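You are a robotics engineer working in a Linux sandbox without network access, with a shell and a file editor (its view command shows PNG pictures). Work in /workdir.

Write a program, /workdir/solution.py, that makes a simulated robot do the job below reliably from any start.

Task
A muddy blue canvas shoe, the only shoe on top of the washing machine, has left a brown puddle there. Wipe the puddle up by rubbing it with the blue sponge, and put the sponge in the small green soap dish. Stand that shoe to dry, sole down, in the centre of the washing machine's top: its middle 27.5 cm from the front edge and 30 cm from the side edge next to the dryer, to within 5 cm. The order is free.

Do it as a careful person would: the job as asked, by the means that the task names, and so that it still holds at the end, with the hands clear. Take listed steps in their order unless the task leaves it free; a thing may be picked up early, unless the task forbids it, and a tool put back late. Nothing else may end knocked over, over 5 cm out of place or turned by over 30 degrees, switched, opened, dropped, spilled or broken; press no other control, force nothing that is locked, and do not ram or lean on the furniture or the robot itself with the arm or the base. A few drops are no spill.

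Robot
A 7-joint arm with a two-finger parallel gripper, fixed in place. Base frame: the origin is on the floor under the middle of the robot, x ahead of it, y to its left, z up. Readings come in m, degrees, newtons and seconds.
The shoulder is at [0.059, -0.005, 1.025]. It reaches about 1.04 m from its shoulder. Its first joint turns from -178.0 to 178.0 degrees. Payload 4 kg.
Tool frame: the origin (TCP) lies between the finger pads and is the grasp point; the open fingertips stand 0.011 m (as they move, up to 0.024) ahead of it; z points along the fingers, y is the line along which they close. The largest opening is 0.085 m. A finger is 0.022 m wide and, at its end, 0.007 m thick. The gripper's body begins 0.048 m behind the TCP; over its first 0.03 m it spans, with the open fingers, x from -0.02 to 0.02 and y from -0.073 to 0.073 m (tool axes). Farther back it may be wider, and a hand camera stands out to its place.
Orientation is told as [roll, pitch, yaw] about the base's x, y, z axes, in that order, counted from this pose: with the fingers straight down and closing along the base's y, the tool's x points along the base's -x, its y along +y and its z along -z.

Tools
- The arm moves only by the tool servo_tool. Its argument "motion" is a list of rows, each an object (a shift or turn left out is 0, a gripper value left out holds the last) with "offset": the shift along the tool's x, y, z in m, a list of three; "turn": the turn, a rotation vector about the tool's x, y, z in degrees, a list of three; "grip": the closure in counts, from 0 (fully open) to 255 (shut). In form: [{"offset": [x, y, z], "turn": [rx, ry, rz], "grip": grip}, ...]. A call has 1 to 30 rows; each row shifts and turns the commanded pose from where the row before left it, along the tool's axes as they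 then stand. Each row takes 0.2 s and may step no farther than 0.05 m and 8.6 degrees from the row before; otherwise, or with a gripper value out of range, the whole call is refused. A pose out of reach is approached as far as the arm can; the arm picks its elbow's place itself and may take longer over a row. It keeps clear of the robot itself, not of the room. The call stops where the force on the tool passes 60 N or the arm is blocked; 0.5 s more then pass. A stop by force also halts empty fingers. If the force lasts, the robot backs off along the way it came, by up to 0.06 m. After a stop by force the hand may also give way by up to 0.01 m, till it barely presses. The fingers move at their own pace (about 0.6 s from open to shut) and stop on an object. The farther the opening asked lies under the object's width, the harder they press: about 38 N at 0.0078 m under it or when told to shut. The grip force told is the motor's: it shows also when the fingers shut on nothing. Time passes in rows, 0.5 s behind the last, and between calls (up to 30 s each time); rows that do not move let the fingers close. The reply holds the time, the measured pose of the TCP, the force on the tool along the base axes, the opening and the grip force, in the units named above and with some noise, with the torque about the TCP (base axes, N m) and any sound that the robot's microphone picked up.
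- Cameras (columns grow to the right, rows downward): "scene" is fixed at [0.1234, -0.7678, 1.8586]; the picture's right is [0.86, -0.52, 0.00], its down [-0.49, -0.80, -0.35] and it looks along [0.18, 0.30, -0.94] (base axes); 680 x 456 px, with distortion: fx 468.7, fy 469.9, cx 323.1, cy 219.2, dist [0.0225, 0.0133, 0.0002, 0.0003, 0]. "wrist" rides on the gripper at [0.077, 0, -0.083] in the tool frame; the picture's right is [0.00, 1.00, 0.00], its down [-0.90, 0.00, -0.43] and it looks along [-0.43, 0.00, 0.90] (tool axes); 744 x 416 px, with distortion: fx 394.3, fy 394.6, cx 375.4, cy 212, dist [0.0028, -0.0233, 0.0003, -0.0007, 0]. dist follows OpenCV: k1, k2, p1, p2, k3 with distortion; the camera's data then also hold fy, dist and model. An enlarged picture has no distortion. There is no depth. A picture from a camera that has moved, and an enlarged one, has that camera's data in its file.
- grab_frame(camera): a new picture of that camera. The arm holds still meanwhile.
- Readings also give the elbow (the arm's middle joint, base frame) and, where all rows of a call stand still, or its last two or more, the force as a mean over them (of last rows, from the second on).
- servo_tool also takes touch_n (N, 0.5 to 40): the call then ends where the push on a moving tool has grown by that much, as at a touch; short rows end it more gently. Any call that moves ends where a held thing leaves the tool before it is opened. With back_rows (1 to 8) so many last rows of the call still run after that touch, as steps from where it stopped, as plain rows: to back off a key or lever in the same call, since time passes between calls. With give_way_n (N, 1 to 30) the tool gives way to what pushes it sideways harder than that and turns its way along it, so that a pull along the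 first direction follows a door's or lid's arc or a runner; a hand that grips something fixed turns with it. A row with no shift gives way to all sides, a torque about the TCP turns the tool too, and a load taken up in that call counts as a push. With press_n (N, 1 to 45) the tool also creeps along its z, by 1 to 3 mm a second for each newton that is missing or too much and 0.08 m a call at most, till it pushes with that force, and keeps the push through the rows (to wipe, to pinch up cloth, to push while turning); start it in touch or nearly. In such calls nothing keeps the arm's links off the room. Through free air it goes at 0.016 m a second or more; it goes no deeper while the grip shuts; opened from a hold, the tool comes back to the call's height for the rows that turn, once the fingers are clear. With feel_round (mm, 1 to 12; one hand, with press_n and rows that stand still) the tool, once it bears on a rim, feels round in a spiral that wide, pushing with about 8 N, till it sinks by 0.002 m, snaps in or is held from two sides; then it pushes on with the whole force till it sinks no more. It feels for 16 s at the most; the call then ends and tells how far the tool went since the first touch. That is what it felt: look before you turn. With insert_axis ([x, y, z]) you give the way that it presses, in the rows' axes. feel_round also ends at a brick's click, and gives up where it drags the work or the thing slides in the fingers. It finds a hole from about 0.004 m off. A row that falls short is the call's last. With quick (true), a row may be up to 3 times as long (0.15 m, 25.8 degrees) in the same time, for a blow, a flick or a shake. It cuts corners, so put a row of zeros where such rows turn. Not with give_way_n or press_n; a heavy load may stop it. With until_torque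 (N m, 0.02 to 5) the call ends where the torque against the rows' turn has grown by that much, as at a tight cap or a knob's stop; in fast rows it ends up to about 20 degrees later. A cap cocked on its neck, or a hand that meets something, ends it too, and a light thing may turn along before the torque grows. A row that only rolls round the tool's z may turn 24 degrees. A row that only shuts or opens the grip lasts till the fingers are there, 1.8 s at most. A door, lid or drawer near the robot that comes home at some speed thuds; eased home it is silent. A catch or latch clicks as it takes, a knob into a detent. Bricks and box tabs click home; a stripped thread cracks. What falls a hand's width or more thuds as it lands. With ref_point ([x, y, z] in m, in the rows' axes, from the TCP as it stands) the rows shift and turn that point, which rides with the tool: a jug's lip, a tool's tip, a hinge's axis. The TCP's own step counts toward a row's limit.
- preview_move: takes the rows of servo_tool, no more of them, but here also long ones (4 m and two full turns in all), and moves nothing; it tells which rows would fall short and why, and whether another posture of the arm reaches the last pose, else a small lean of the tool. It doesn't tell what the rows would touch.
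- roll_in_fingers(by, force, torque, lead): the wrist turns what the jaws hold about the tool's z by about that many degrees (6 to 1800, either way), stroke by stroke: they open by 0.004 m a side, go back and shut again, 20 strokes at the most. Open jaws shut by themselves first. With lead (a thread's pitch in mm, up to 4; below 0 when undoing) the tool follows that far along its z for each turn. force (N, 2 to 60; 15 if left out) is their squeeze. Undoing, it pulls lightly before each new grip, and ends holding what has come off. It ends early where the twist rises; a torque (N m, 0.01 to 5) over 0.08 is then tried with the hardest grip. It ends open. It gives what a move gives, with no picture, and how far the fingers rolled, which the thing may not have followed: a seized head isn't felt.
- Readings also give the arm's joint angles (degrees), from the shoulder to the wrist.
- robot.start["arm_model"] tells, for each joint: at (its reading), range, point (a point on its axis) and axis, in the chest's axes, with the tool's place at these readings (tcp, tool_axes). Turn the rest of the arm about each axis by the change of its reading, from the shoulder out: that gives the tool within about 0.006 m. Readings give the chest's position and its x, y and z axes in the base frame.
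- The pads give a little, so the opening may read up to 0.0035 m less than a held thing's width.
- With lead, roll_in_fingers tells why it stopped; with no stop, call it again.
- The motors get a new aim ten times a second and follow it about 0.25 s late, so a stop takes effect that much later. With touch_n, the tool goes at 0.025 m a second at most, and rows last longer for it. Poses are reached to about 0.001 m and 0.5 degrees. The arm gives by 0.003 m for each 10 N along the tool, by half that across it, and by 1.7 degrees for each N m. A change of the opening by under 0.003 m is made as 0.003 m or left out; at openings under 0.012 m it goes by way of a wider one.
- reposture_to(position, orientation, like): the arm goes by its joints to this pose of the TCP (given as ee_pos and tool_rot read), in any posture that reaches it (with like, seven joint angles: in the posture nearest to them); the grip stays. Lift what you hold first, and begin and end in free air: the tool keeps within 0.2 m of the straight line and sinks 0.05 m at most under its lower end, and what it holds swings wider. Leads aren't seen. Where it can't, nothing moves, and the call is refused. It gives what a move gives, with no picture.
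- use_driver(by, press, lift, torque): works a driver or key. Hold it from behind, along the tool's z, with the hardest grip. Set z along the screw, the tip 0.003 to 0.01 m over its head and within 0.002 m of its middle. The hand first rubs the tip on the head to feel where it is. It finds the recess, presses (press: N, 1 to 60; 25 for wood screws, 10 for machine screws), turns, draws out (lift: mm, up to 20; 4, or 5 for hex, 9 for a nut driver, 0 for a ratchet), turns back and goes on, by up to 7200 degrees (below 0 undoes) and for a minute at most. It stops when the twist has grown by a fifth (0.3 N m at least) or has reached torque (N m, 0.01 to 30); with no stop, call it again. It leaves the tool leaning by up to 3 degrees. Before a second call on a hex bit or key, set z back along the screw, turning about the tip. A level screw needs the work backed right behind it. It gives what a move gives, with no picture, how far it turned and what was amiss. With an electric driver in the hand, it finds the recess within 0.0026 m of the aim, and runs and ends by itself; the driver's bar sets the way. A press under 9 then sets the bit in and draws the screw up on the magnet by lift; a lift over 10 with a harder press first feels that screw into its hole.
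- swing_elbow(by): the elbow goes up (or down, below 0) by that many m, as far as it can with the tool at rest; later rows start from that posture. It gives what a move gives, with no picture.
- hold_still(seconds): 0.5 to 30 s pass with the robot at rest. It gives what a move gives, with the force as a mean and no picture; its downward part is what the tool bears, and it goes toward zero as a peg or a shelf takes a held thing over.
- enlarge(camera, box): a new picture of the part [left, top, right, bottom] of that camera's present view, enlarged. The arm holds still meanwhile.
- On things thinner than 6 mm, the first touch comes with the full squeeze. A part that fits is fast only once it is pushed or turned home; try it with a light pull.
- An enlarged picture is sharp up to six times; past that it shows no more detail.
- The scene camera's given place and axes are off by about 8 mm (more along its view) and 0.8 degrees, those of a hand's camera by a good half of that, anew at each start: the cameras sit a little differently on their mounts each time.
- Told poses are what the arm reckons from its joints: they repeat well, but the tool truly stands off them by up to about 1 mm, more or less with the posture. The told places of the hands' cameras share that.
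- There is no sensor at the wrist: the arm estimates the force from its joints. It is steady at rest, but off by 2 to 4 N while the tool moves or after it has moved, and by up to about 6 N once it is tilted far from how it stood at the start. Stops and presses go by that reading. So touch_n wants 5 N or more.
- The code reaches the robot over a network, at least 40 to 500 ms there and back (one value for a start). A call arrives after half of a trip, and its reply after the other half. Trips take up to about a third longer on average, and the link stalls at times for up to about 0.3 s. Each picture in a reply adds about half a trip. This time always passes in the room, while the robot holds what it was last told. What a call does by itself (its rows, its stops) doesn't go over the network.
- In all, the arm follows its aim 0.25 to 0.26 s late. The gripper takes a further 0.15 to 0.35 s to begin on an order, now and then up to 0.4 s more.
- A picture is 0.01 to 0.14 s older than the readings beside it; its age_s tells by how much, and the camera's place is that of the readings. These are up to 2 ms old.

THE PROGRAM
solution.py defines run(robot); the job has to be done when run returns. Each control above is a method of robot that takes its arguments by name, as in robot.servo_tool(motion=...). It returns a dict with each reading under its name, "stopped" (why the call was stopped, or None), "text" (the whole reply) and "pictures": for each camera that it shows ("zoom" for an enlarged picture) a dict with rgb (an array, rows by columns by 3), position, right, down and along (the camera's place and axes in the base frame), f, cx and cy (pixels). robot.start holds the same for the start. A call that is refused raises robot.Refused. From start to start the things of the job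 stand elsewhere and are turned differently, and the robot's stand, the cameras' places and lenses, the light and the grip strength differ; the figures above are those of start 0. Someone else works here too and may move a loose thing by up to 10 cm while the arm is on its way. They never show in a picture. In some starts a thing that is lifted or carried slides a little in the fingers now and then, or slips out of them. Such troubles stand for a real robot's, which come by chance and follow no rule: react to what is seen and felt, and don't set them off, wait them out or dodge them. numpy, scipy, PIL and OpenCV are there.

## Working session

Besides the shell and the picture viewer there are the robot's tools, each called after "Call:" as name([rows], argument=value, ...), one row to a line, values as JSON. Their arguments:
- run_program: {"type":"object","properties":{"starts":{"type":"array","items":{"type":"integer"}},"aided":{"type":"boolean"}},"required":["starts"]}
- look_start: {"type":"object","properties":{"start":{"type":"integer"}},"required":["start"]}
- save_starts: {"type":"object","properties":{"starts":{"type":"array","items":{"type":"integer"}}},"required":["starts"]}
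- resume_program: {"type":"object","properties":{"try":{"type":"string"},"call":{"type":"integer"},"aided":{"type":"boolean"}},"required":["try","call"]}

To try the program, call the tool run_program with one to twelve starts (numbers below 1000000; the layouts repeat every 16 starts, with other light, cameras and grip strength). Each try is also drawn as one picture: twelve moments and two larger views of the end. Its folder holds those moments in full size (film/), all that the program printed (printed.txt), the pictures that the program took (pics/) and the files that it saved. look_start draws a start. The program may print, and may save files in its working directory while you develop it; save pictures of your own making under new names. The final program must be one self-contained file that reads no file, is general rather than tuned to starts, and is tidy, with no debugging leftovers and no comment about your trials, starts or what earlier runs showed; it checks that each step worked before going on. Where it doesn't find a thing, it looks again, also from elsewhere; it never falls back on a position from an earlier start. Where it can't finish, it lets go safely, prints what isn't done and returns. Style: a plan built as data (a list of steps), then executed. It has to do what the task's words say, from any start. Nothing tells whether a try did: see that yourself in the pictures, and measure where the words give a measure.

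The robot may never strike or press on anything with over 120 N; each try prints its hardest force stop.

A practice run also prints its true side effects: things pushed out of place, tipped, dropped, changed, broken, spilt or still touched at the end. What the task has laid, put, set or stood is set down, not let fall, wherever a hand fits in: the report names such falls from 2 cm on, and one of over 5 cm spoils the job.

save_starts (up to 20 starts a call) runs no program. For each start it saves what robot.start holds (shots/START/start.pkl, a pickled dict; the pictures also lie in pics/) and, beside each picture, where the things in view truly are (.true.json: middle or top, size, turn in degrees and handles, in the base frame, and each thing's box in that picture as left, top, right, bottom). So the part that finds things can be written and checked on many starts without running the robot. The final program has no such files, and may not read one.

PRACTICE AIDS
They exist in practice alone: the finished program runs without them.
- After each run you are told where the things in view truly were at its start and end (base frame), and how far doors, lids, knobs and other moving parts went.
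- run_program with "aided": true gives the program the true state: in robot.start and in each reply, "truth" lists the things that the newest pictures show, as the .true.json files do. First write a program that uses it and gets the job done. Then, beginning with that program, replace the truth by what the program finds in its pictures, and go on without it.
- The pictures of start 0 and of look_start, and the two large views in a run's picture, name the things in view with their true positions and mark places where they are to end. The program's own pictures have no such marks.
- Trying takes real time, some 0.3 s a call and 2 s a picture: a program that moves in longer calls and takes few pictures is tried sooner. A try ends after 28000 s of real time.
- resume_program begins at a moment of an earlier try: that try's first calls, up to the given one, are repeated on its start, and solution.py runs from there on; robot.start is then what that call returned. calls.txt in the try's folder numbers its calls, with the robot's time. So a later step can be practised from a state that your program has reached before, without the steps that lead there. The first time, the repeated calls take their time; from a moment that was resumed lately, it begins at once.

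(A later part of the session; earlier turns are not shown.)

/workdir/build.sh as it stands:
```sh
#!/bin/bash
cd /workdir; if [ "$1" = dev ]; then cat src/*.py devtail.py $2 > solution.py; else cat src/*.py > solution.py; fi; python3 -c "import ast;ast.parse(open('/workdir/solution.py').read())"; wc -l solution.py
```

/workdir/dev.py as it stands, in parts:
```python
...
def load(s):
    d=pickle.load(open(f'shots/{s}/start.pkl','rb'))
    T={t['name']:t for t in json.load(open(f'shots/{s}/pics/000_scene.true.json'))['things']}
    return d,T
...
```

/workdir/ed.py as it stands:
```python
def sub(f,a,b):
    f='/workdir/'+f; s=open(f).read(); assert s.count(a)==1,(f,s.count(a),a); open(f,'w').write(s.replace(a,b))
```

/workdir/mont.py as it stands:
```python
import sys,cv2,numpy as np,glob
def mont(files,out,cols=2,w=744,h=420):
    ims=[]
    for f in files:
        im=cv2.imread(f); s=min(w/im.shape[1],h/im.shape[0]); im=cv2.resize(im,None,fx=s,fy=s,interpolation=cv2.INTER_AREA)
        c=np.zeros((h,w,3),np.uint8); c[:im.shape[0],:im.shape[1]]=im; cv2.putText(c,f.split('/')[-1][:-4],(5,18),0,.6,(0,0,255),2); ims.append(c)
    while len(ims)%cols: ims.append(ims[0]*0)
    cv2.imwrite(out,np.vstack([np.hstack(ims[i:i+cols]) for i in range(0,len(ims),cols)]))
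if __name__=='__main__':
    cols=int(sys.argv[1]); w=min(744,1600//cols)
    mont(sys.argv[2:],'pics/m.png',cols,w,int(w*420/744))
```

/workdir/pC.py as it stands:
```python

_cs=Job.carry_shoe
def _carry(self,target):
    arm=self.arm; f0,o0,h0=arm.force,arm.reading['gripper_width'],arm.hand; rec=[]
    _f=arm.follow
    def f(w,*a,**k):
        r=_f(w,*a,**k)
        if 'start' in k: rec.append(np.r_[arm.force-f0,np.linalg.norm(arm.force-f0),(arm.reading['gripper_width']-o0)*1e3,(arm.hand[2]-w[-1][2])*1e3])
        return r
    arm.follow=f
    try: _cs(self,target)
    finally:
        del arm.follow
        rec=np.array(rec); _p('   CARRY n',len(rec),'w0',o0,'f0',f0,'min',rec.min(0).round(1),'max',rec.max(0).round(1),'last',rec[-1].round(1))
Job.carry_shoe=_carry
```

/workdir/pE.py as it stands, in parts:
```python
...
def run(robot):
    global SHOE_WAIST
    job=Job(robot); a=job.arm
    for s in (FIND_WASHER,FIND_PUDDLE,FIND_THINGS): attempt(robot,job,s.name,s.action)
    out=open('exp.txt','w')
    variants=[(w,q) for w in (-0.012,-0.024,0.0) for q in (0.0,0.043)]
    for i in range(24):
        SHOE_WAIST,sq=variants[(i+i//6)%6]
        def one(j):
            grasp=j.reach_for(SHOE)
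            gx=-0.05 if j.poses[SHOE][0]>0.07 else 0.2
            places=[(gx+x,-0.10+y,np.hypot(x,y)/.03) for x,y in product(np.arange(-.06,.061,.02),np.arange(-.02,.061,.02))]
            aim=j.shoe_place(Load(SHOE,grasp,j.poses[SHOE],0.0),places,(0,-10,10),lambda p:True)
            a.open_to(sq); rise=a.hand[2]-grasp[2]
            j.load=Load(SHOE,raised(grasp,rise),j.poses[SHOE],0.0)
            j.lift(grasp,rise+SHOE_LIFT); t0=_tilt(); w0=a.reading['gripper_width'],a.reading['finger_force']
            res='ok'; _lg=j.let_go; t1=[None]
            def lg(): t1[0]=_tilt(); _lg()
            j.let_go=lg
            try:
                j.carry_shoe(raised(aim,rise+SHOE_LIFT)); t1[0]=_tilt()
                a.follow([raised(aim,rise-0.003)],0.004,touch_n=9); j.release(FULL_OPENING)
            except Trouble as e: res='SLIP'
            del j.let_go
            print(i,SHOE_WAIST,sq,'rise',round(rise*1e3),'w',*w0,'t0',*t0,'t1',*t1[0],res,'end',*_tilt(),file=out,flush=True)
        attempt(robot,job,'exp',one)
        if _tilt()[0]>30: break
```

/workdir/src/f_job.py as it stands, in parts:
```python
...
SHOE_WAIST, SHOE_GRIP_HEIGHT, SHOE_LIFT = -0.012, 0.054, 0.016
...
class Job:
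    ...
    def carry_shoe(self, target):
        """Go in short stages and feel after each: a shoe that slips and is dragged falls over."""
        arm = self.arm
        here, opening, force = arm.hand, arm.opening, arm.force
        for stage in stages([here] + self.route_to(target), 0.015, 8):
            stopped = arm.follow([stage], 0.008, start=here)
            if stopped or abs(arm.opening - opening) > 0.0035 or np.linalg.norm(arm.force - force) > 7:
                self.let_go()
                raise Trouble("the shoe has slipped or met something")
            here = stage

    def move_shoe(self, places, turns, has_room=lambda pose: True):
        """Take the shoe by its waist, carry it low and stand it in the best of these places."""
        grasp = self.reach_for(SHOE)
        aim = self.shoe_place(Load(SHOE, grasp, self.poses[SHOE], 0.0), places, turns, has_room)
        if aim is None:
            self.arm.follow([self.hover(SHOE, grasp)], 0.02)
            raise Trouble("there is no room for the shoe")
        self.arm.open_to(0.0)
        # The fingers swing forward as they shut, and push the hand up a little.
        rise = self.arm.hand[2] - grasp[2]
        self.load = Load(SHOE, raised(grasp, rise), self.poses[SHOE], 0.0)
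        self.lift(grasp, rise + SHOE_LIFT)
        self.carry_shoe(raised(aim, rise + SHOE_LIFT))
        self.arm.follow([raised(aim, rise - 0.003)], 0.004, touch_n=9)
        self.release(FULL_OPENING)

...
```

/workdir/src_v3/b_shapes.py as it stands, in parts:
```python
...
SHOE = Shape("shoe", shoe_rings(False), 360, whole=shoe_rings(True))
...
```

```bash
cd /workdir; awk '/move 1 255|move 1 126/{n++} n==10' runs/028_start5009/log.txt | head -8 | cut -c1-170; echo; awk '/move 1 255|move 1 126/{n++} n==9' runs/028_start5009/log.txt | tail -42 | cut -c1-190; grep -n "SHOE_WAIST" src/*.py
```

```text
336   move 1 255 t 460.6 [ 0.069 -0.075  0.063 79.132 20.601 -0.562] F [3.5, 0.0, 8.4] w 0.0417 33.9 q [-68, 36, 13, 87, -23, 41, 37]  
337   move 5  t 462.2 [ 0.068 -0.077  0.079 79.043 19.8    0.   ] F [0.3, 2.4, -2.8] w 0.0408 30.6 q [-68, 34, 14, 85, -22, 45, 36]  
338   move 3  t 463.4 [ 0.082 -0.08   0.08  79.043 19.8    0.   ] F [0.9, 2.0, -3.2] w 0.0408 30.3 q [-70, 35, 14, 84, -22, 46, 37]  
339   move 3  t 464.6 [ 0.097 -0.083  0.079 79.043 19.8    0.   ] F [1.6, 1.6, -1.7] w 0.0408 31.2 q [-71, 36, 13, 82, -22, 46, 39]  
340   move 3  t 465.8 [ 0.112 -0.085  0.079 79.143 20.3    0.   ] F [1.7, 1.7, -3.3] w 0.0408 29.6 q [-73, 36, 13, 81, -23, 47, 40]  
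341   move 3  t 467.0 [ 0.126 -0.087  0.08  79.143 20.3    0.   ] F [0.8, 3.0, -2.7] w 0.0408 29.8 q [-75, 37, 13, 80, -23, 48, 42]  
342   move 3  t 468.2 [ 0.141 -0.091  0.079 79.143 20.2    0.   ] F [1.4, 2.2, -2.5] w 0.0408 29.9 q [-76, 38, 12, 78, -24, 49, 43]  
343   move 3  t 469.4 [ 0.155 -0.093  0.079 79.043 20.2    0.   ] F [1.1, 2.4, -2.6] w 0.0408 29.5 q [-78, 39, 12, 76, -24, 50, 44]  

308   move 1 126 t 416.8 [ 0.202 -0.076  0.057 68.238 20.5   -0.281] F [0.0, 4.1, 5.1] w 0.0453 9.0 q [-78, 45, 14, 70, -22, 49, 32]  
309   move 4  t 418.2 [ 0.202 -0.076  0.075 68.308 20.4   -0.094] F [-0.5, 2.5, -2.2] w 0.0444 6.0 q [-78, 44, 14, 68, -22, 51, 32]  
310   move 3  t 419.6 [ 0.202 -0.075  0.088 68.308 20.4   -0.094] F [-0.1, 1.8, -2.9] w 0.0444 5.7 q [-78, 43, 14, 67, -21, 53, 31]  
311   move 3  t 420.8 [ 0.202 -0.076  0.1   68.308 20.4   -0.094] F [0.7, 2.1, -3.6] w 0.0444 6.5 q [-78, 43, 14, 66, -21, 55, 31]  
312   move 3  t 422.0 [ 0.202 -0.075  0.113 68.308 20.4   -0.094] F [2.3, 2.2, -3.8] w 0.0444 5.6 q [-78, 42, 15, 64, -20, 57, 30]  
313   move 3  t 423.2 [ 0.188 -0.075  0.114 68.308 20.5   -0.094] F [1.2, 1.1, -3.4] w 0.0444 5.9 q [-77, 41, 15, 67, -20, 55, 29]  
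314   move 3  t 424.4 [ 0.173 -0.076  0.113 68.308 20.4   -0.094] F [0.1, 2.2, -4.0] w 0.0444 6.3 q [-75, 39, 15, 69, -20, 54, 28]  
315   move 3  t 425.6 [ 0.159 -0.075  0.114 68.308 20.4   -0.094] F [0.2, 1.9, -1.6] w 0.0444 7.0 q [-74, 38, 15, 71, -19, 53, 27]  
316   move 3  t 426.8 [ 0.145 -0.076  0.114 68.308 20.4   -0.094] F [0.6, 2.2, -1.5] w 0.0447 6.3 q [-72, 37, 15, 74, -19, 52, 26]  
317   move 3  t 428.0 [ 0.131 -0.076  0.113 68.374 20.    -0.188] F [0.6, 2.7, -2.0] w 0.0447 6.6 q [-71, 36, 16, 75, -18, 51, 25]  
318   move 3  t 429.2 [ 0.117 -0.075  0.113 68.34  20.    -0.282] F [1.3, 2.1, -2.8] w 0.0447 6.1 q [-69, 35, 16, 77, -18, 50, 24]  
319   move 3  t 430.4 [ 0.102 -0.076  0.113 68.34  20.    -0.282] F [-0.7, 2.6, -3.8] w 0.0447 6.5 q [-68, 34, 16, 79, -18, 49, 23]  
320   move 3  t 431.9 [ 0.087 -0.076  0.114 68.31  19.7    0.188] F [1.3, 0.8, -2.4] w 0.0453 9.5 q [-66, 33, 16, 80, -18, 49, 21]  
321   move 3  t 433.8 [ 0.073 -0.075  0.114 68.443 19.9    0.   ] F [0.8, 2.3, -0.2] w 0.0471 20.3 q [-64, 32, 16, 82, -17, 48, 20] stopped in row 3: the held thing left the tool; the comman
  -- let_go
322   move 3  t 435.5 [ 0.073 -0.076  0.129 68.577 19.9    0.094] F [0.8, 2.4, 0.1] w 0.0435 0.2 q [-64, 32, 17, 80, -16, 50, 20] stopped in row 3: the held thing left the tool; the commande
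323   move 9  t 438.1 [-0.021 -0.087  0.129 68.577 19.8    0.094] F [0.6, 2.3, -0.3] w 0.0435 0.1 q [-52, 25, 19, 91, -12, 45, 9]  
324   move 25  t 443.7 [-0.021 -0.088  0.055 68.512 20.2    0.188] F [2.0, 2.6, 0.8] w 0.0435 0.0 q [-54, 30, 16, 98, -16, 33, 12]  
325   move 1 0 t 444.9 [-0.022 -0.088  0.056 68.546 20.2    0.282] F [2.1, 2.8, 0.5] w 0.0849 0.0 q [-54, 30, 16, 98, -16, 33, 12]  
326   move 12  t 447.9 [-0.037 -0.126  0.168 68.647 20.3    0.281] F [0.8, 2.1, 0.4] w 0.0849 0.0 q [-50, 18, 20, 95, -9, 48, 7]  
327   pic wrist
       cmp sponge 0.0 0.52 OUT
       cmp dish 0.97 0.66 
     look  sponge None dish [ -0.232   0.003 142.493] e(-1,1,1) shoe None
   CARRY n 12 w0 0.0444 f0 [-0.5  2.5 -2.2] min [-0.2 -1.7 -1.8  1.1  0.  -1.7] max [ 2.8  0.2  2.   3.2  2.7 -0.5] last [ 1.3 -0.2  2.   2.4  2.7 -1.1]
   cpu 1.1
== exp
  -- reach_for
  -- let_go
328   pic scene
     look  sponge None dish [ -0.232   0.003 142.493] e(-1,1,1) shoe [  0.067  -0.075 261.706] e(2,5,2)
329   move 4  t 450.0 [ 0.061 -0.116  0.167 81.542 19.6   -0.283] F [1.2, 2.7, 0.5] w 0.0849 0.0 q [-68, 25, 15, 83, -18, 56, 36]  
330   move 1 0 t 450.8 [ 0.062 -0.116  0.167 81.408 19.7   -0.377] F [0.5, 2.5, 0.4] w 0.0849 0.0 q [-68, 25, 15, 83, -18, 56, 36]  
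331   pic wrist
     look  sponge None dish [ -0.232   0.003 142.493] e(-1,1,1) shoe [  0.068  -0.077 259.044] e(3,3,-0)
332   move 11  t 454.3 [ 0.064 -0.098  0.11  79.411 20.     0.188] F [0.6, 1.5, 0.8] w 0.0849 0.1 q [-68, 30, 14, 86, -21, 48, 36]  
333   pic wrist
       cmp shoe 0.86 0.78 
334   move 10  t 457.7 [ 0.068 -0.078  0.054 78.811 20.     0.188] F [1.2, 3.2, 1.4] w 0.0849 0.1 q [-68, 36, 13, 87, -23, 41, 37]  
335   pic wrist
       cmp shoe 0.72 0.53 
src/f_job.py:11:SHOE_WAIST, SHOE_GRIP_HEIGHT, SHOE_LIFT = -0.012, 0.054, 0.016
src/f_job.py:169:                hand[:2] = placed(np.array([SHOE_WAIST, 0, 0]), pose)[:2]
```

```bash
cd /workdir && python - <<'EOF'
s=open('pF.py').read()
s=s.replace("global SHOE_WAIST","global SHOE_WAIST,SHOE_GRIP_HEIGHT")
s=s.replace("variants=[(w,q) for w in (-0.012,-0.024,0.0) for q in (0.0,0.043)]","variants=[(w,q) for w in (0.0,0.005,0.011) for q in (0.051,0.057)]")
s=s.replace("SHOE_WAIST,sq=variants[(i+i//6)%6]","SHOE_WAIST,SHOE_GRIP_HEIGHT=variants[(i+i//6)%6]; sq=0.0")
s=s.replace("print(i,SHOE_WAIST,sq,","print(i,SHOE_WAIST,SHOE_GRIP_HEIGHT,")
s=s.replace("gx=-0.05 if j.poses[SHOE][0]>0.07 else 0.2","gx=-0.10 if j.poses[SHOE][0]>-0.04 else 0.01")
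open('pF2.py','w').write(s)
EOF
cat pC.py pF2.py > pE.py; ./build.sh dev pE.py
```

```text
1411 solution.py
```

Call:
run_program(starts=[5009,128,5020,5012], aided=true)

```text
start 5009: the program ran to its end; ended at 739 s after 526 calls; force stops 0; side effects: none; picture: runs/029_start5009/film.png
truly, at the start (base frame, m): blue sponge middle [0.262, -0.643, 0.865]; soap dish middle [0.51, -0.426, 0.86], turned -173.0 degrees; canvas shoe middle [0.128, -0.665, 0.897], turned 135.0 degrees; washer top top [0.35, -0.59, 0.85], turned -135.0 degrees; washer soap drawer middle [0.341, -0.319, 0.77], slid to 0.0 (shut 0.0, open 0.2); laundry door middle [0.426, 0.123, 1.051], slid to 0.89 (shut 0.0, open 0.895); washer program dial middle [0.149, -0.382, 0.776], turned to -0.0 degrees (shut 0.0, open 315.0)
truly, at the end (base frame, m): blue sponge middle [0.262, -0.643, 0.865]; soap dish middle [0.51, -0.426, 0.86], turned -173.0 degrees; canvas shoe middle [0.269, -0.524, 0.897], turned 152.0 degrees; washer top top [0.35, -0.59, 0.85], turned -135.0 degrees; washer program dial middle [0.149, -0.382, 0.776], turned to -0.0 degrees (shut 0.0, open 315.0); laundry pod middle [0.351, -0.807, 0.862], turned -47.0 degrees; laundry pod middle [0.313, -0.846, 0.862], turned -47.0 degrees; laundry pod middle [0.387, -0.843, 0.862], turned -46.0 degrees; pod tub middle [0.368, -0.863, 0.875], turned -45.0 degrees; laundry pod middle [0.349, -0.882, 0.862], turned -46.0 degrees; stain remover middle [0.436, -0.685, 1.385], turned -135.0 degrees
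truly, parts that move: washer soap drawer slides from 0 (shut) to 200 (open) mm: 0 at the start, 0 to 0 on the way, 0 at the end; laundry door slides from 0 (shut) to 895 (open) mm: 890 at the start, 890 to 890 on the way, 890 at the end; washer program dial turns from 0 (shut) to 315 (open) degrees: -0 at the start, -0 to -0 on the way, -0 at the end; dryer water tank slides from 0 (shut) to 200 (open) mm: 0 at the start, 0 to 0 on the way, 0 at the end

start 128: the program ran to its end; ended at 940 s after 549 calls; force stops 0; side effects: none; picture: runs/029_start128/film.png
truly, at the start (base frame, m): blue sponge middle [0.262, -0.714, 0.865]; soap dish middle [0.526, -0.597, 0.86], turned 108.0 degrees; canvas shoe middle [0.128, -0.735, 0.897], turned 135.0 degrees; washer top top [0.35, -0.661, 0.85], turned -135.0 degrees; washer program dial middle [0.149, -0.453, 0.776], turned to -0.0 degrees (shut 0.0, open 315.0); washer power button middle [0.045, -0.568, 0.76], slid to -0.0 (shut 0.0, open 0.002); washer start button middle [-0.029, -0.643, 0.76], slid to -0.0 (shut 0.0, open 0.002)
truly, at the end (base frame, m): blue sponge middle [0.261, -0.715, 0.865]; soap dish middle [0.526, -0.597, 0.86], turned 108.0 degrees; canvas shoe middle [0.267, -0.603, 0.897], turned 151.0 degrees; washer top top [0.35, -0.661, 0.85], turned -135.0 degrees; washer program dial middle [0.149, -0.453, 0.776], turned to -0.0 degrees (shut 0.0, open 315.0); washer soap drawer middle [0.341, -0.39, 0.77], slid to 0.0 (shut 0.0, open 0.2); laundry pod middle [0.351, -0.878, 0.862], turned -47.0 degrees; laundry pod middle [0.313, -0.916, 0.862], turned -47.0 degrees; pod tub middle [0.368, -0.933, 0.875], turned -45.0 degrees
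truly, parts that move: washer program dial turns from 0 (shut) to 315 (open) degrees: -0 at the start, -0 to -0 on the way, -0 at the end; washer power button slides from 0 (shut) to 2 (open) mm: -0 at the start, -0 to -0 on the way, -0 at the end; washer start button slides from 0 (shut) to 2 (open) mm: -0 at the start, -0 to -0 on the way, -0 at the end; washer soap drawer slides from 0 (shut) to 200 (open) mm: 0 at the start, 0 to 0 on the way, 0 at the end; dryer water tank slides from 0 (shut) to 200 (open) mm: 0 at the start, 0 to 0 on the way, 0 at the end

start 5020: the program ran to its end; ended at 797 s after 546 calls; force stops 0; side effects: none; picture: runs/029_start5020/film.png
truly, at the start (base frame, m): blue sponge middle [0.227, -0.679, 0.865]; soap dish middle [0.447, -0.607, 0.86], turned 141.0 degrees; canvas shoe middle [0.092, -0.7, 0.897], turned 135.0 degrees; washer top top [0.315, -0.626, 0.85], turned -135.0 degrees; washer power button middle [0.01, -0.533, 0.76], slid to -0.0 (shut 0.0, open 0.002); washer program dial middle [0.114, -0.418, 0.776], turned to -0.0 degrees (shut 0.0, open 315.0); washer start button middle [-0.064, -0.607, 0.76], slid to -0.0 (shut 0.0, open 0.002)
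truly, at the end (base frame, m): blue sponge middle [0.227, -0.679, 0.865]; soap dish middle [0.447, -0.607, 0.86], turned 141.0 degrees; canvas shoe middle [0.303, -0.464, 0.897], turned 155.0 degrees; washer top top [0.315, -0.626, 0.85], turned -135.0 degrees; washer program dial middle [0.114, -0.418, 0.776], turned to -0.0 degrees (shut 0.0, open 315.0); laundry pod middle [0.316, -0.843, 0.862], turned -47.0 degrees
truly, parts that move: washer power button slides from 0 (shut) to 2 (open) mm: -0 at the start, -0 to -0 on the way, -0 at the end; washer program dial turns from 0 (shut) to 315 (open) degrees: -0 at the start, -0 to -0 on the way, -0 at the end; washer start button slides from 0 (shut) to 2 (open) mm: -0 at the start, -0 to -0 on the way, -0 at the end; washer soap drawer slides from 0 (shut) to 200 (open) mm: 0 at the start, 0 to 0 on the way, 0 at the end; dryer water tank slides from 0 (shut) to 200 (open) mm: 0 at the start, 0 to 0 on the way, 0 at the end

start 5012: the program ran to its end; ended at 779 s after 542 calls; force stops 0; side effects: none; picture: runs/029_start5012/film.png
truly, at the start (base frame, m): blue sponge middle [0.262, -0.714, 0.865]; soap dish middle [0.55, -0.562, 0.86], turned -155.0 degrees; canvas shoe middle [0.128, -0.735, 0.897], turned 135.0 degrees; washer top top [0.35, -0.661, 0.85], turned -135.0 degrees; laundry door middle [0.426, 0.052, 1.051], slid to 0.89 (shut 0.0, open 0.895); washer soap drawer middle [0.341, -0.39, 0.77], slid to 0.0 (shut 0.0, open 0.2)
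truly, at the end (base frame, m): blue sponge middle [0.262, -0.714, 0.865]; soap dish middle [0.55, -0.562, 0.86], turned -155.0 degrees; canvas shoe middle [0.35, -0.516, 0.897], turned 167.0 degrees; washer top top [0.35, -0.661, 0.85], turned -135.0 degrees; washer soap drawer middle [0.341, -0.39, 0.77], slid to 0.0 (shut 0.0, open 0.2); washer program dial middle [0.149, -0.453, 0.776], turned to -0.0 degrees (shut 0.0, open 315.0); laundry pod middle [0.351, -0.878, 0.862], turned -47.0 degrees; laundry pod middle [0.313, -0.916, 0.862], turned -47.0 degrees; stain remover middle [0.491, -0.698, 1.385], turned -134.0 degrees; laundry pod middle [0.387, -0.914, 0.862], turned -46.0 degrees
truly, parts that move: laundry door slides from 0 (shut) to 895 (open) mm: 890 at the start, 890 to 890 on the way, 890 at the end; washer soap drawer slides from 0 (shut) to 200 (open) mm: 0 at the start, 0 to 0 on the way, 0 at the end; washer program dial turns from 0 (shut) to 315 (open) degrees: -0 at the start, -0 to -0 on the way, -0 at the end; dryer water tank slides from 0 (shut) to 200 (open) mm: 0 at the start, 0 to 0 on the way, 0 at the end
```

```bash
cd /workdir && cat runs/029_*/exp.txt | python -c "
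import sys,collections,numpy as np
d=collections.defaultdict(list)
for l in sys.stdin:
    p=l.split(); d[p[1],p[2]].append((int(p[4]),float(p[6])*1e3,int(p[9]),int(p[12]),round(float(p[13])*1e3),p[14]))
for k,v in sorted(d.items()): print(k,'rise',[x[0] for x in v],'w',round(np.mean([x[1] for x in v]),1),'\n    t0',[x[2] for x in v],'t1',[x[3] for x in v],'z',[x[4] for x in v],'slips',sum(x[5]!='ok' for x in v))
"
```

```text
('0.0', '0.051') rise [4, 3, 3, 4, 5, 3, 4, 5, 4, 4, 4, 3, 4, 3, 3, 3] w 38.6 
    t0 [2, 2, 2, 5, 2, 2, 1, 2, 3, 2, 2, 2, 1, 0, 1, 0] t1 [1, 1, 5, 6, 2, 5, 6, 2, 3, 2, 3, 2, 4, 1, 6, 0] z [14, 15, 13, 7, 14, 11, 11, 15, 14, 14, 12, 14, 53, 15, 4, 15] slips 1
('0.0', '0.057') rise [2, 3, 3, 5, 2, 3, 3, 4, 3, 4, 3, 4, 4, 3, 4, 4] w 37.8 
    t0 [2, 2, 2, 2, 1, 6, 0, 6, 2, 2, 1, 2, 0, 1, 0, 1] t1 [2, 1, 5, 2, 6, 6, 6, 5, 2, 2, 2, 2, 0, 4, 1, 0] z [13, 15, 11, 16, 11, 12, 11, 11, 14, 13, 14, 13, 15, 11, 15, 16] slips 0
('0.005', '0.051') rise [2, 4, 3, 4, 3, 3, 3, 3, 4, 4, 4, 4, 3, 3, 4, 3] w 40.0 
    t0 [2, 2, 2, 2, 5, 1, 1, 1, 2, 3, 1, 2, 0, 1, 1, 1] t1 [6, 2, 2, 2, 5, 1, 1, 3, 4, 5, 4, 2, 1, 1, 5, 5] z [10, 14, 15, 15, 6, 15, 15, 13, 14, 15, 14, 13, 14, 14, 7, 9] slips 1
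('0.005', '0.057') rise [4, 3, 2, 3, 2, 4, 3, 3, 3, 3, 3, 3, 3, 3, 3, 3] w 39.2 
    t0 [2, 2, 2, 2, 1, 2, 1, 2, 0, 0, 1, 0, 2, 2, 2, 5] t1 [1, 2, 2, 2, 0, 2, 2, 2, 0, 0, 0, 0, 2, 2, 2, 5] z [0, 16, 14, 15, 14, 17, 15, 15, 15, 15, 15, 13, 15, 14, 16, 10] slips 1
('0.011', '0.051') rise [2, 4, 2, 4, 2, 2, 3, 4, 3, 3, 3, 3, 4, 4, 4, 3] w 41.2 
    t0 [3, 6, 2, 2, 1, 2, 2, 2, 1, 1, 1, 0, 2, 2, 2, 2] t1 [2, 6, 2, 6, 1, 2, 2, 2, 1, 1, 1, 1, 3, 2, 2, 2] z [16, 12, 14, 12, 15, 15, 14, 15, 14, 14, 15, 13, 13, 16, 15, 16] slips 0
('0.011', '0.057') rise [4, 3, 2, 2, 2, 3, 4, 2, 3, 3, 3, 4, 3, 3, 4, 2] w 40.1 
    t0 [2, 3, 3, 2, 2, 5, 2, 2, 2, 2, 2, 2, 2, 2, 2, 2] t1 [3, 2, 2, 2, 2, 5, 2, 2, 2, 2, 2, 2, 2, 1, 2, 2] z [-5, 16, 15, 15, 13, 12, 13, -4, 15, 15, 16, 15, 14, 15, 15, 13] slips 2
```

```bash
cd /workdir && grep SLIP runs/029_*/exp.txt; for d in runs/029_*; do grep -B7 -A7 -- "-- let_go" $d/log.txt | grep -v "^--$" > /tmp/x; python - "$d" <<'EOF'
import sys
L=open(sys.argv[1]+'/log.txt').read().split('\n')
for i,l in enumerate(L):
    if '-- let_go' in l and 'move' in L[i-1]:
        print(sys.argv[1]); print('\n'.join(x[:112]+x[x.rfind(']')+1:][:50] for x in L[i-4:i+6]))
EOF
done
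```

```text
runs/029_start128/exp.txt:3 0.005 0.057 rise 4 w 0.0383 32.5 t0 2 0.016 t1 1 0.0 SLIP end 0 0.0
runs/029_start128/exp.txt:5 0.011 0.057 rise 4 w 0.0397 32.7 t0 2 0.016 t1 3 -0.005 SLIP end 0 0.0
runs/029_start5009/exp.txt:20 0.011 0.057 rise 2 w 0.0399 31.3 t0 2 0.015 t1 2 -0.004 SLIP end 0 0.0
runs/029_start5020/exp.txt:0 0.0 0.051 rise 4 w 0.0417 17.8 t0 1 0.014 t1 4 0.053 SLIP end 0 0.0
runs/029_start5020/exp.txt:12 0.005 0.051 rise 4 w 0.042 18.6 t0 1 0.016 t1 5 0.007 SLIP end 0 0.0
runs/029_start128
120   move 3  t 198.4 [-0.033 -0.105  0.076 90.758 20.3    0.281] F [1.8, 0.9, -1.8] w 0.0371 30.7 q [-87, 38, -  
121   move 3  t 199.9 [-0.019 -0.105  0.076 90.758 20.3    0.281] F [-1.6, 1.3, -3.4] w 0.0371 30.8 q [-88, 38,   
122   move 3  t 201.4 [-0.004 -0.105  0.076 90.858 20.3    0.281] F [-1.6, 2.4, -2.6] w 0.0371 31.2 q [-89, 39,   
123   move 3  t 204.1 [ 0.01  -0.101  0.086 91.101 21.201 -0.653] F [-0.1, -1.1, 8.5] w 0.0313 34.7 q [-90, 40,   
  -- let_go  -- let_go
124   move 3  t 205.6 [ 0.01  -0.105  0.09  91.02  19.9   -0.094] F [-1.9, 0.5, -3.4] w 0.0313 32.2 q [-90, 39,   
125   move 1  t 206.9 [ 0.01  -0.104  0.091 91.02  20.    -0.094] F [-2.2, 0.6, -4.4] w 0.0316 33.4 q [-90, 39,   
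126   move 11  t 208.8 [ 0.01  -0.104  0.086 90.92  20.1   -0.094] F [-2.9, 0.5, -2.5] w 0.0313 32.6 q [-90, 40, stopped in row 5: the force on the tool changed b
127   move 1 0 t 210.5 [ 0.01  -0.105  0.086 90.889 20.2    0.094] F [-0.1, 1.1, 0.5] w 0.0847 0.0 q [-90, 40, -  
128   move 12  t 213.8 [ 0.011 -0.146  0.2   90.889 20.2    0.094] F [-0.9, 0.9, 0.3] w 0.0847 0.0 q [-94, 30, -  
runs/029_start128
164   move 3  t 274.7 [-0.032 -0.109  0.077 89.657 20.     0.282] F [-1.8, 2.1, -3.5] w 0.0377 35.0 q [-85, 37,   
165   move 3  t 276.2 [-0.018 -0.11   0.078 89.557 20.     0.282] F [-2.2, 0.9, -1.6] w 0.0377 34.6 q [-87, 37,   
166   move 3  t 277.8 [-0.005 -0.109  0.077 89.62  20.1   -0.094] F [-0.8, 0.0, -2.6] w 0.0377 34.5 q [-88, 38,   
167   move 3  t 281.2 [ 0.011 -0.109  0.088 89.883 21.    -0.187] F [-3.5, 2.3, 2.6] w 0.0 29.2 q [-89, 38, -22, stopped in row 3: the held thing left the tool; t
  -- let_go  -- let_go
168   move 1 0 t 283.1 [ 0.011 -0.108  0.086 89.883 20.8   -0.187] F [-2.4, -0.1, 0.4] w 0.0853 0.1 q [-89, 38,   
169   move 12  t 286.4 [ 0.01  -0.153  0.2   89.947 21.    -0.28 ] F [-3.5, 0.4, 1.3] w 0.0853 0.0 q [-94, 28, -  
170   pic wrist170   pic wrist
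     look  sponge [ 0.092 -0.025 89.811] e(2,-3,-1) dish [-0.177  0.082 60.512] e(2,1,-3) shoe [  0.025  -0.1    e(5,-1,-4)
   CARRY n 8 w0 0.0397 f0 [-1.3  0.3 -5. ] min [ -2.2  -0.6   1.5   2.2 -39.7  -0.3] max [ 0.5  2.   7.6  8.2  0
runs/029_start5009
461   move 3  t 644.8 [ -0.016  -0.109   0.076 102.343  20.1     0.   ] F [0.4, 1.6, -2.4] w 0.0399 31.2 q [-69,  
462   move 3  t 646.0 [ -0.03   -0.11    0.076 102.308  20.1    -0.094] F [0.2, 1.5, -3.1] w 0.0399 31.1 q [-67,  
463   move 3  t 647.2 [ -0.043  -0.11    0.076 102.343  20.1     0.   ] F [1.3, 2.7, -2.4] w 0.0399 31.0 q [-66,  
464   move 3  t 650.0 [ -0.057  -0.11    0.087 102.207  20.7    -0.094] F [0.5, 3.3, 3.1] w 0.0 29.6 q [-64, 26, stopped in row 3: the held thing left the tool; t
  -- let_go  -- let_go
465   move 1 0 t 651.6 [ -0.057  -0.109   0.085 102.307  20.7    -0.094] F [1.2, 2.4, 0.0] w 0.0849 0.1 q [-64,   
466   move 12  t 654.6 [ -0.048  -0.151   0.2   102.272  20.7    -0.187] F [0.4, 1.5, -0.6] w 0.0849 0.0 q [-64,  
467   pic wrist467   pic wrist
       cmp dish 0.97 0.22        cmp dish 0.97 0.22 
     look  sponge [ 0.094 -0.025 89.617] e(-3,-2,0) dish [ -0.233   0.003 142.826] e(-2,1,1) shoe [ -0.053  -0.0 e(-0,-1,-1)
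runs/029_start5020
26   move 3  t 39.3 [ 0.211 -0.106  0.112 89.163 20.1    0.094] F [0.0, 2.6, -4.5] w 0.0417 17.9 q [-104, 51, -2  
27   move 3  t 40.5 [ 0.196 -0.107  0.113 89.163 20.1    0.094] F [-0.1, 0.9, -4.3] w 0.0417 17.5 q [-104, 49, -  
28   move 3  t 42.3 [ 0.181 -0.107  0.112 88.994 20.2   -0.094] F [0.8, -0.6, -3.0] w 0.0392 17.1 q [-104, 47, -  
29   move 3  t 43.5 [ 0.166 -0.108  0.112 89.094 20.2   -0.094] F [-0.7, -2.5, -1.3] w 0.0384 20.0 q [-104, 46,   
  -- let_go  -- let_go
30   move 3  t 44.8 [ 0.166 -0.108  0.128 88.994 20.2   -0.094] F [-1.3, 0.3, -1.8] w 0.0384 20.0 q [-104, 45, -  
31   move 2  t 46.2 [ 0.18  -0.11   0.127 88.994 20.2   -0.094] F [-1.3, 0.3, -3.4] w 0.0384 19.3 q [-104, 46, -  
32   move 25  t 52.1 [ 0.18  -0.11   0.062 89.027 19.9   -0.282] F [1.3, -0.3, -4.5] w 0.0384 20.4 q [-105, 50,  stopped in row 25: the force on the tool changed 
33   move 1 0 t 53.7 [ 0.18  -0.11   0.062 89.029 19.9    0.   ] F [1.5, 0.2, -2.1] w 0.0851 0.1 q [-105, 50, -2  
34   move 12  t 56.8 [ 0.179 -0.151  0.175 89.029 19.9    0.   ] F [1.8, 0.0, -0.7] w 0.0851 0.1 q [-108, 41, -2  
runs/029_start5020
309   move 3  t 450.2 [-0.065 -0.175  0.069 97.563 20.2    0.094] F [1.5, 0.1, -4.8] w 0.0403 19.5 q [-96, 25, -  
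310   move 3  t 451.4 [-0.054 -0.165  0.07  97.563 20.2    0.094] F [1.2, -0.3, -4.3] w 0.0403 19.1 q [-96, 26,   
311   move 3  t 452.8 [-0.043 -0.154  0.07  97.529 20.2    0.   ] F [0.2, 0.2, -5.9] w 0.0403 19.5 q [-96, 28, -  
312   move 3  t 454.6 [-0.033 -0.145  0.07  97.663 20.2    0.094] F [-0.1, -0.4, -6.5] w 0.0381 19.7 q [-96, 30,  
  -- let_go  -- let_go
313   move 3  t 455.8 [-0.032 -0.145  0.086 97.629 20.2    0.   ] F [1.1, -1.1, -5.8] w 0.0381 19.3 q [-96, 28,   
314   move 1  t 456.9 [-0.032 -0.145  0.085 97.663 20.2    0.094] F [1.2, -1.0, -5.9] w 0.0381 18.4 q [-96, 28,   
315   move 11  t 459.2 [-0.032 -0.144  0.066 97.561 19.7   -0.188] F [-0.5, -0.5, -3.5] w 0.0381 19.0 q [-95, 30 stopped in row 8: the force on the tool changed b
316   move 1 0 t 460.7 [-0.032 -0.145  0.066 97.561 19.8   -0.188] F [-0.7, -0.5, -0.6] w 0.0851 0.0 q [-95, 30,  
317   move 12  t 463.7 [-0.027 -0.185  0.179 97.527 19.8   -0.282] F [1.2, 1.3, -1.9] w 0.0851 0.1 q [-101, 18,   
```

```bash
cd /workdir && ls runs/027_start5009/pics | grep png | head -4; python mont.py 2 $(ls runs/027_start5009/pics/*.png | head -2); python - <<'EOF'
import json,glob
for i in range(16):
    f=glob.glob(f'/workdir/shots/{i}/**/*scene.true.json',recursive=True)[0]
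    t=json.load(open(f)); t=t if isinstance(t,list) else t.get('things',t)
    print(i,[x.get('yaw') for x in t if x['name'] in('canvas shoe','washer top')],end='; ')
EOF
grep -h "look" runs/0[12]*/log.txt | grep -o "dish \[[^]]*\] e([^)]*)" | grep -o "e(.*" | python -c "
import sys,numpy as np
e=np.array([eval(l[1:]) for l in sys.stdin]); d=np.hypot(e[:,0],e[:,1]); print(len(d),np.percentile(d,[50,90,99,100]),np.percentile(abs(e[:,2]),[50,90,99,100]))"
```

```text
109_wrist.png
112_wrist.png
115_wrist.png
117_wrist.png
0 [135.0, -135.0]; 1 [135.0, -135.0]; 2 [152.0, -135.0]; 3 [135.0, -135.0]; 4 [135.0, -135.0]; 5 [135.0, -135.0]; 6 [135.0, -135.0]; 7 [-54.0, -135.0]; 8 [135.0, -135.0]; 9 [135.0, -135.0]; 10 [135.0, -135.0]; 11 [123.0, -135.0]; 12 [135.0, -135.0]; 13 [134.0, -135.0]; 14 [136.0, -135.0]; 15 [134.0, -135.0]; 1675 [ 1.41421356  4.12310563  6.78407091 31.38470965] [ 1.  2.  5. 90.]
```

View /workdir/pics/m.png

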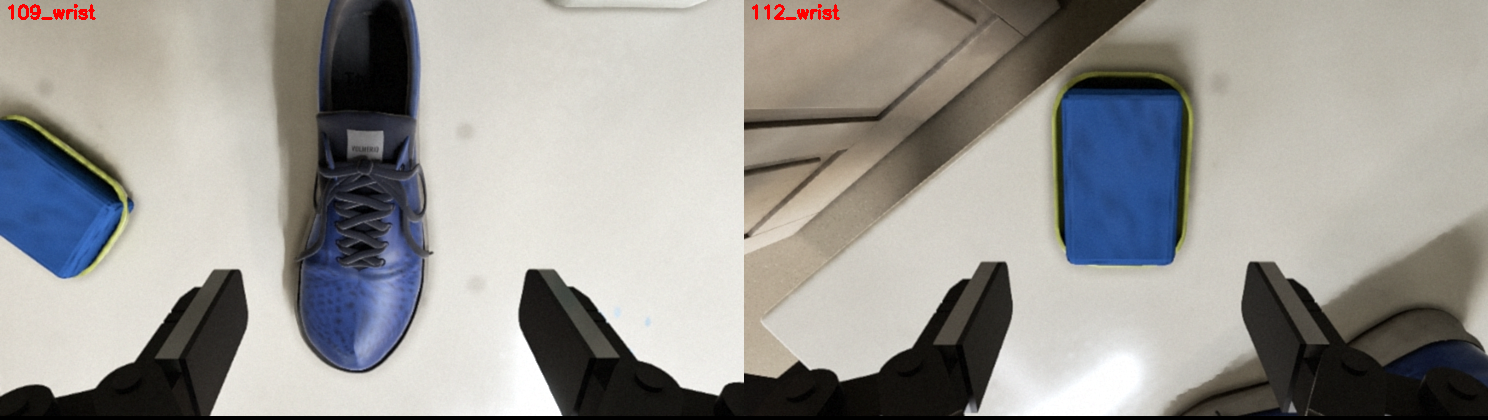

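```bash
cd /workdir && python - <<'EOF'
from ed import sub
sub('src/f_job.py','SHOE_WAIST, SHOE_GRIP_HEIGHT, SHOE_LIFT = -0.012, 0.054, 0.016','SHOE_BALANCE, SHOE_GRIP_HEIGHT, SHOE_LIFT = 0.007, 0.052, 0.016')
sub('src/f_job.py','np.array([SHOE_WAIST, 0, 0])','np.array([SHOE_BALANCE, 0, 0])')
sub('src/f_job.py','> 0.0035 or','> 0.005 or')
sub('src/f_job.py','Take the shoe by its waist, carry it low','Take the shoe where it balances, carry it low')
s=open('pF2.py').read()
s=s.replace("SHOE_WAIST","SHOE_BALANCE").replace("[(w,q) for w in (0.0,0.005,0.011) for q in (0.051,0.057)]","[(0.007,0.052)]*6").replace("range(24)","range(14)")
open('pF3.py','w').write(s)
EOF
cat pC.py pF3.py > pE.py; ./build.sh dev pE.py
```

```text
1411 solution.py
```

Call:
run_program(starts=[7,5015,135,5009,128,411], aided=true)

```text
start 7: the program ran to its end; ended at 498 s after 321 calls; force stops 0; side effects: none; picture: runs/030_start7/film.png
truly, at the start (base frame, m): blue sponge middle [0.227, -0.679, 0.865]; soap dish middle [0.54, -0.54, 0.86], turned 119.0 degrees; canvas shoe middle [0.128, -0.737, 0.897], turned -54.0 degrees; washer top top [0.315, -0.626, 0.85], turned -135.0 degrees; washer program dial middle [0.114, -0.418, 0.776], turned to -0.0 degrees (shut 0.0, open 315.0); washer soap drawer middle [0.306, -0.355, 0.77], slid to 0.0 (shut 0.0, open 0.2)
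truly, at the end (base frame, m): blue sponge middle [0.227, -0.679, 0.865]; soap dish middle [0.54, -0.54, 0.86], turned 119.0 degrees; canvas shoe middle [0.236, -0.563, 0.897], turned -21.0 degrees; washer top top [0.315, -0.626, 0.85], turned -135.0 degrees; washer program dial middle [0.114, -0.418, 0.776], turned to -0.0 degrees (shut 0.0, open 315.0); washer soap drawer middle [0.306, -0.355, 0.77], slid to 0.0 (shut 0.0, open 0.2); laundry pod middle [0.316, -0.843, 0.862], turned -47.0 degrees; laundry pod middle [0.278, -0.881, 0.862], turned -47.0 degrees; laundry pod middle [0.352, -0.879, 0.862], turned -46.0 degrees; pod tub middle [0.333, -0.898, 0.875], turned -45.0 degrees; laundry pod middle [0.314, -0.917, 0.862], turned -46.0 degrees; laundry pod middle [0.388, -0.915, 0.862], turned -44.0 degrees; stain remover middle [0.401, -0.72, 1.385], turned -135.0 degrees
truly, parts that move: washer program dial turns from 0 (shut) to 315 (open) degrees: -0 at the start, -0 to -0 on the way, -0 at the end; washer soap drawer slides from 0 (shut) to 200 (open) mm: 0 at the start, 0 to 0 on the way, 0 at the end; dryer water tank slides from 0 (shut) to 200 (open) mm: 0 at the start, 0 to 0 on the way, 0 at the end

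start 5015: the program ran to its end; ended at 451 s after 324 calls; force stops 0; side effects: none; picture: runs/030_start5015/film.png
truly, at the start (base frame, m): blue sponge middle [0.227, -0.679, 0.865]; soap dish middle [0.54, -0.54, 0.86], turned 119.0 degrees; canvas shoe middle [0.128, -0.737, 0.897], turned -54.0 degrees; washer top top [0.315, -0.626, 0.85], turned -135.0 degrees; washer program dial middle [0.114, -0.418, 0.776], turned to -0.0 degrees (shut 0.0, open 315.0); washer power button middle [0.01, -0.533, 0.76], slid to -0.0 (shut 0.0, open 0.002); washer start button middle [-0.064, -0.607, 0.76], slid to -0.0 (shut 0.0, open 0.002); washer soap drawer middle [0.306, -0.355, 0.77], slid to 0.0 (shut 0.0, open 0.2)
truly, at the end (base frame, m): blue sponge middle [0.227, -0.679, 0.865]; soap dish middle [0.54, -0.54, 0.86], turned 119.0 degrees; canvas shoe middle [0.236, -0.566, 0.897], turned -20.0 degrees; washer top top [0.315, -0.626, 0.85], turned -135.0 degrees; washer program dial middle [0.114, -0.418, 0.776], turned to -0.0 degrees (shut 0.0, open 315.0); washer soap drawer middle [0.306, -0.355, 0.77], slid to 0.0 (shut 0.0, open 0.2); laundry pod middle [0.316, -0.843, 0.862], turned -47.0 degrees; laundry pod middle [0.278, -0.881, 0.862], turned -47.0 degrees; laundry pod middle [0.352, -0.879, 0.862], turned -46.0 degrees; pod tub middle [0.333, -0.898, 0.875], turned -45.0 degrees; laundry pod middle [0.314, -0.917, 0.862], turned -46.0 degrees; laundry pod middle [0.388, -0.915, 0.862], turned -44.0 degrees; stain remover middle [0.401, -0.72, 1.385], turned -135.0 degrees
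truly, parts that move: washer program dial turns from 0 (shut) to 315 (open) degrees: -0 at the start, -0 to -0 on the way, -0 at the end; washer power button slides from 0 (shut) to 2 (open) mm: -0 at the start, -0 to -0 on the way, -0 at the end; washer start button slides from 0 (shut) to 2 (open) mm: -0 at the start, -0 to -0 on the way, -0 at the end; washer soap drawer slides from 0 (shut) to 200 (open) mm: 0 at the start, 0 to 0 on the way, 0 at the end; dryer water tank slides from 0 (shut) to 200 (open) mm: 0 at the start, 0 to 0 on the way, 0 at the end

start 135: the program ran to its end; ended at 530 s after 324 calls; force stops 0; side effects: none; picture: runs/030_start135/film.png
truly, at the start (base frame, m): blue sponge middle [0.227, -0.679, 0.865]; soap dish middle [0.54, -0.54, 0.86], turned 119.0 degrees; canvas shoe middle [0.128, -0.737, 0.897], turned -54.0 degrees; washer top top [0.315, -0.626, 0.85], turned -135.0 degrees; washer soap drawer middle [0.306, -0.355, 0.77], slid to 0.0 (shut 0.0, open 0.2); washer program dial middle [0.114, -0.418, 0.776], turned to -0.0 degrees (shut 0.0, open 315.0); laundry door middle [0.391, 0.087, 1.051], slid to 0.89 (shut 0.0, open 0.895)
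truly, at the end (base frame, m): blue sponge middle [0.227, -0.679, 0.865]; soap dish middle [0.54, -0.54, 0.86], turned 119.0 degrees; canvas shoe middle [0.231, -0.567, 0.897], turned -20.0 degrees; washer top top [0.315, -0.626, 0.85], turned -135.0 degrees; washer power button middle [0.01, -0.533, 0.76], slid to -0.0 (shut 0.0, open 0.002); washer soap drawer middle [0.306, -0.355, 0.77], slid to 0.0 (shut 0.0, open 0.2); laundry pod middle [0.316, -0.843, 0.862], turned -47.0 degrees; laundry pod middle [0.278, -0.881, 0.862], turned -47.0 degrees; washer start button middle [-0.064, -0.607, 0.76], slid to -0.0 (shut 0.0, open 0.002); laundry pod middle [0.352, -0.879, 0.862], turned -46.0 degrees; pod tub middle [0.333, -0.898, 0.875], turned -45.0 degrees; laundry pod middle [0.314, -0.917, 0.862], turned -46.0 degrees; laundry pod middle [0.388, -0.915, 0.862], turned -44.0 degrees
truly, parts that move: washer soap drawer slides from 0 (shut) to 200 (open) mm: 0 at the start, 0 to 0 on the way, 0 at the end; washer program dial turns from 0 (shut) to 315 (open) degrees: -0 at the start, -0 to -0 on the way, -0 at the end; laundry door slides from 0 (shut) to 895 (open) mm: 890 at the start, 890 to 890 on the way, 890 at the end; washer power button slides from 0 (shut) to 2 (open) mm: -0 at the start, -0 to -0 on the way, -0 at the end; washer start button slides from 0 (shut) to 2 (open) mm: -0 at the start, -0 to -0 on the way, -0 at the end; dryer water tank slides from 0 (shut) to 200 (open) mm: 0 at the start, 0 to 0 on the way, 0 at the end

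start 5009: the program ran to its end; ended at 453 s after 324 calls; force stops 0; side effects: none; picture: runs/030_start5009/film.png
truly, at the start (base frame, m): blue sponge middle [0.262, -0.643, 0.865]; soap dish middle [0.51, -0.426, 0.86], turned -173.0 degrees; canvas shoe middle [0.128, -0.665, 0.897], turned 135.0 degrees; washer top top [0.35, -0.59, 0.85], turned -135.0 degrees; washer soap drawer middle [0.341, -0.319, 0.77], slid to 0.0 (shut 0.0, open 0.2); laundry door middle [0.426, 0.123, 1.051], slid to 0.89 (shut 0.0, open 0.895); washer program dial middle [0.149, -0.382, 0.776], turned to -0.0 degrees (shut 0.0, open 315.0)
truly, at the end (base frame, m): blue sponge middle [0.262, -0.643, 0.865]; soap dish middle [0.51, -0.426, 0.86], turned -173.0 degrees; canvas shoe middle [0.348, -0.448, 0.897], turned 149.0 degrees; washer top top [0.35, -0.59, 0.85], turned -135.0 degrees; washer soap drawer middle [0.341, -0.319, 0.77], slid to 0.0 (shut 0.0, open 0.2); washer program dial middle [0.149, -0.382, 0.776], turned to -0.0 degrees (shut 0.0, open 315.0); laundry pod middle [0.351, -0.807, 0.862], turned -47.0 degrees
truly, parts that move: washer soap drawer slides from 0 (shut) to 200 (open) mm: 0 at the start, 0 to 0 on the way, 0 at the end; laundry door slides from 0 (shut) to 895 (open) mm: 890 at the start, 890 to 890 on the way, 890 at the end; washer program dial turns from 0 (shut) to 315 (open) degrees: -0 at the start, -0 to -0 on the way, -0 at the end; dryer water tank slides from 0 (shut) to 200 (open) mm: 0 at the start, 0 to 0 on the way, 0 at the end

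start 128: the program ran to its end; ended at 545 s after 316 calls; force stops 0; side effects: none; picture: runs/030_start128/film.png
truly, at the start (base frame, m): blue sponge middle [0.262, -0.714, 0.865]; soap dish middle [0.526, -0.597, 0.86], turned 108.0 degrees; canvas shoe middle [0.128, -0.735, 0.897], turned 135.0 degrees; washer top top [0.35, -0.661, 0.85], turned -135.0 degrees; washer program dial middle [0.149, -0.453, 0.776], turned to -0.0 degrees (shut 0.0, open 315.0); washer power button middle [0.045, -0.568, 0.76], slid to -0.0 (shut 0.0, open 0.002); washer start button middle [-0.029, -0.643, 0.76], slid to -0.0 (shut 0.0, open 0.002)
truly, at the end (base frame, m): blue sponge middle [0.262, -0.714, 0.865]; soap dish middle [0.526, -0.597, 0.86], turned 108.0 degrees; canvas shoe middle [0.346, -0.524, 0.897], turned 143.0 degrees; washer top top [0.35, -0.661, 0.85], turned -135.0 degrees; washer soap drawer middle [0.341, -0.39, 0.77], slid to 0.0 (shut 0.0, open 0.2); washer program dial middle [0.149, -0.453, 0.776], turned to -0.0 degrees (shut 0.0, open 315.0); laundry pod middle [0.351, -0.878, 0.862], turned -47.0 degrees; laundry pod middle [0.313, -0.916, 0.862], turned -47.0 degrees
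truly, parts that move: washer program dial turns from 0 (shut) to 315 (open) degrees: -0 at the start, -0 to -0 on the way, -0 at the end; washer power button slides from 0 (shut) to 2 (open) mm: -0 at the start, -0 to -0 on the way, -0 at the end; washer start button slides from 0 (shut) to 2 (open) mm: -0 at the start, -0 to -0 on the way, -0 at the end; washer soap drawer slides from 0 (shut) to 200 (open) mm: 0 at the start, 0 to 0 on the way, 0 at the end; dryer water tank slides from 0 (shut) to 200 (open) mm: 0 at the start, 0 to 0 on the way, 0 at the end

start 411: the program crashed; ended at 34 s after 23 calls; force stops 0; side effects: shoe is still touched; picture: runs/030_start411/film.png
truly, at the start (base frame, m): blue sponge middle [0.226, -0.679, 0.865]; soap dish middle [0.327, -0.537, 0.86], turned 71.0 degrees; canvas shoe middle [0.076, -0.713, 0.897], turned 123.0 degrees; washer top top [0.315, -0.626, 0.85], turned -135.0 degrees; washer program dial middle [0.114, -0.418, 0.776], turned to -0.0 degrees (shut 0.0, open 315.0); washer soap drawer middle [0.306, -0.355, 0.77], slid to 0.0 (shut 0.0, open 0.2); washer power button middle [0.01, -0.533, 0.76], slid to -0.0 (shut 0.0, open 0.002)
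truly, at the end (base frame, m): blue sponge middle [0.226, -0.679, 0.865]; soap dish middle [0.327, -0.537, 0.86], turned 71.0 degrees; canvas shoe middle [0.08, -0.713, 0.909], turned 125.0 degrees; washer top top [0.315, -0.626, 0.85], turned -135.0 degrees; laundry pod middle [0.277, -0.881, 0.862], turned -47.0 degrees; laundry pod middle [0.315, -0.843, 0.862], turned -48.0 degrees; dryer water tank middle [-0.158, -0.778, 0.768], slid to 0.0 (shut 0.0, open 0.2); laundry pod middle [0.313, -0.917, 0.862], turned -46.0 degrees; pod tub middle [0.332, -0.898, 0.875], turned -45.0 degrees; washer program dial middle [0.114, -0.418, 0.776], turned to -0.0 degrees (shut 0.0, open 315.0); laundry pod middle [0.351, -0.879, 0.862], turned -46.0 degrees; laundry pod middle [0.349, -0.953, 0.862], turned -45.0 degrees; laundry pod middle [0.387, -0.915, 0.862], turned -44.0 degrees; washer soap drawer middle [0.306, -0.355, 0.77], slid to 0.0 (shut 0.0, open 0.2)
truly, parts that move: washer program dial turns from 0 (shut) to 315 (open) degrees: -0 at the start, -0 to -0 on the way, -0 at the end; washer soap drawer slides from 0 (shut) to 200 (open) mm: 0 at the start, 0 to 0 on the way, 0 at the end; washer power button slides from 0 (shut) to 2 (open) mm: -0 at the start, -0 to -0 on the way, -0 at the end; dryer water tank slides from 0 (shut) to 200 (open) mm: 0 at the start, 0 to 0 on the way, 0 at the end
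Traceback (most recent call last):
  File "solution.py", line 1410, in run
    attempt(robot,job,'exp',one)
    ~~~~~~~^^^^^^^^^^^^^^^^^^^^^
  File "solution.py", line 1364, in attempt
    _att(robot,job,name,a)
    ~~~~^^^^^^^^^^^^^^^^^^
  File "solution.py", line 1273, in attempt
    action(job)
    ~~~~~~^^^^^
  File "solution.py", line 1362, in a
    try: action(j)
         ~~~~~~^^^
  File "solution.py", line 1405, in one
    j.carry_shoe(raised(aim,rise+SHOE_LIFT)); t1[0]=_tilt()
                 ~~~~~~^^^^^^^^^^^^^^^^^^^^
  File "solution.py", line 78, in raised
    return hand + [0, 0, by, 0, 0, 0]
           ~~~~~^~~~~~~~~~~~~~~~~~~~~
TypeError: unsupported operand type(s) for +: 'NoneType' and 'list'
```

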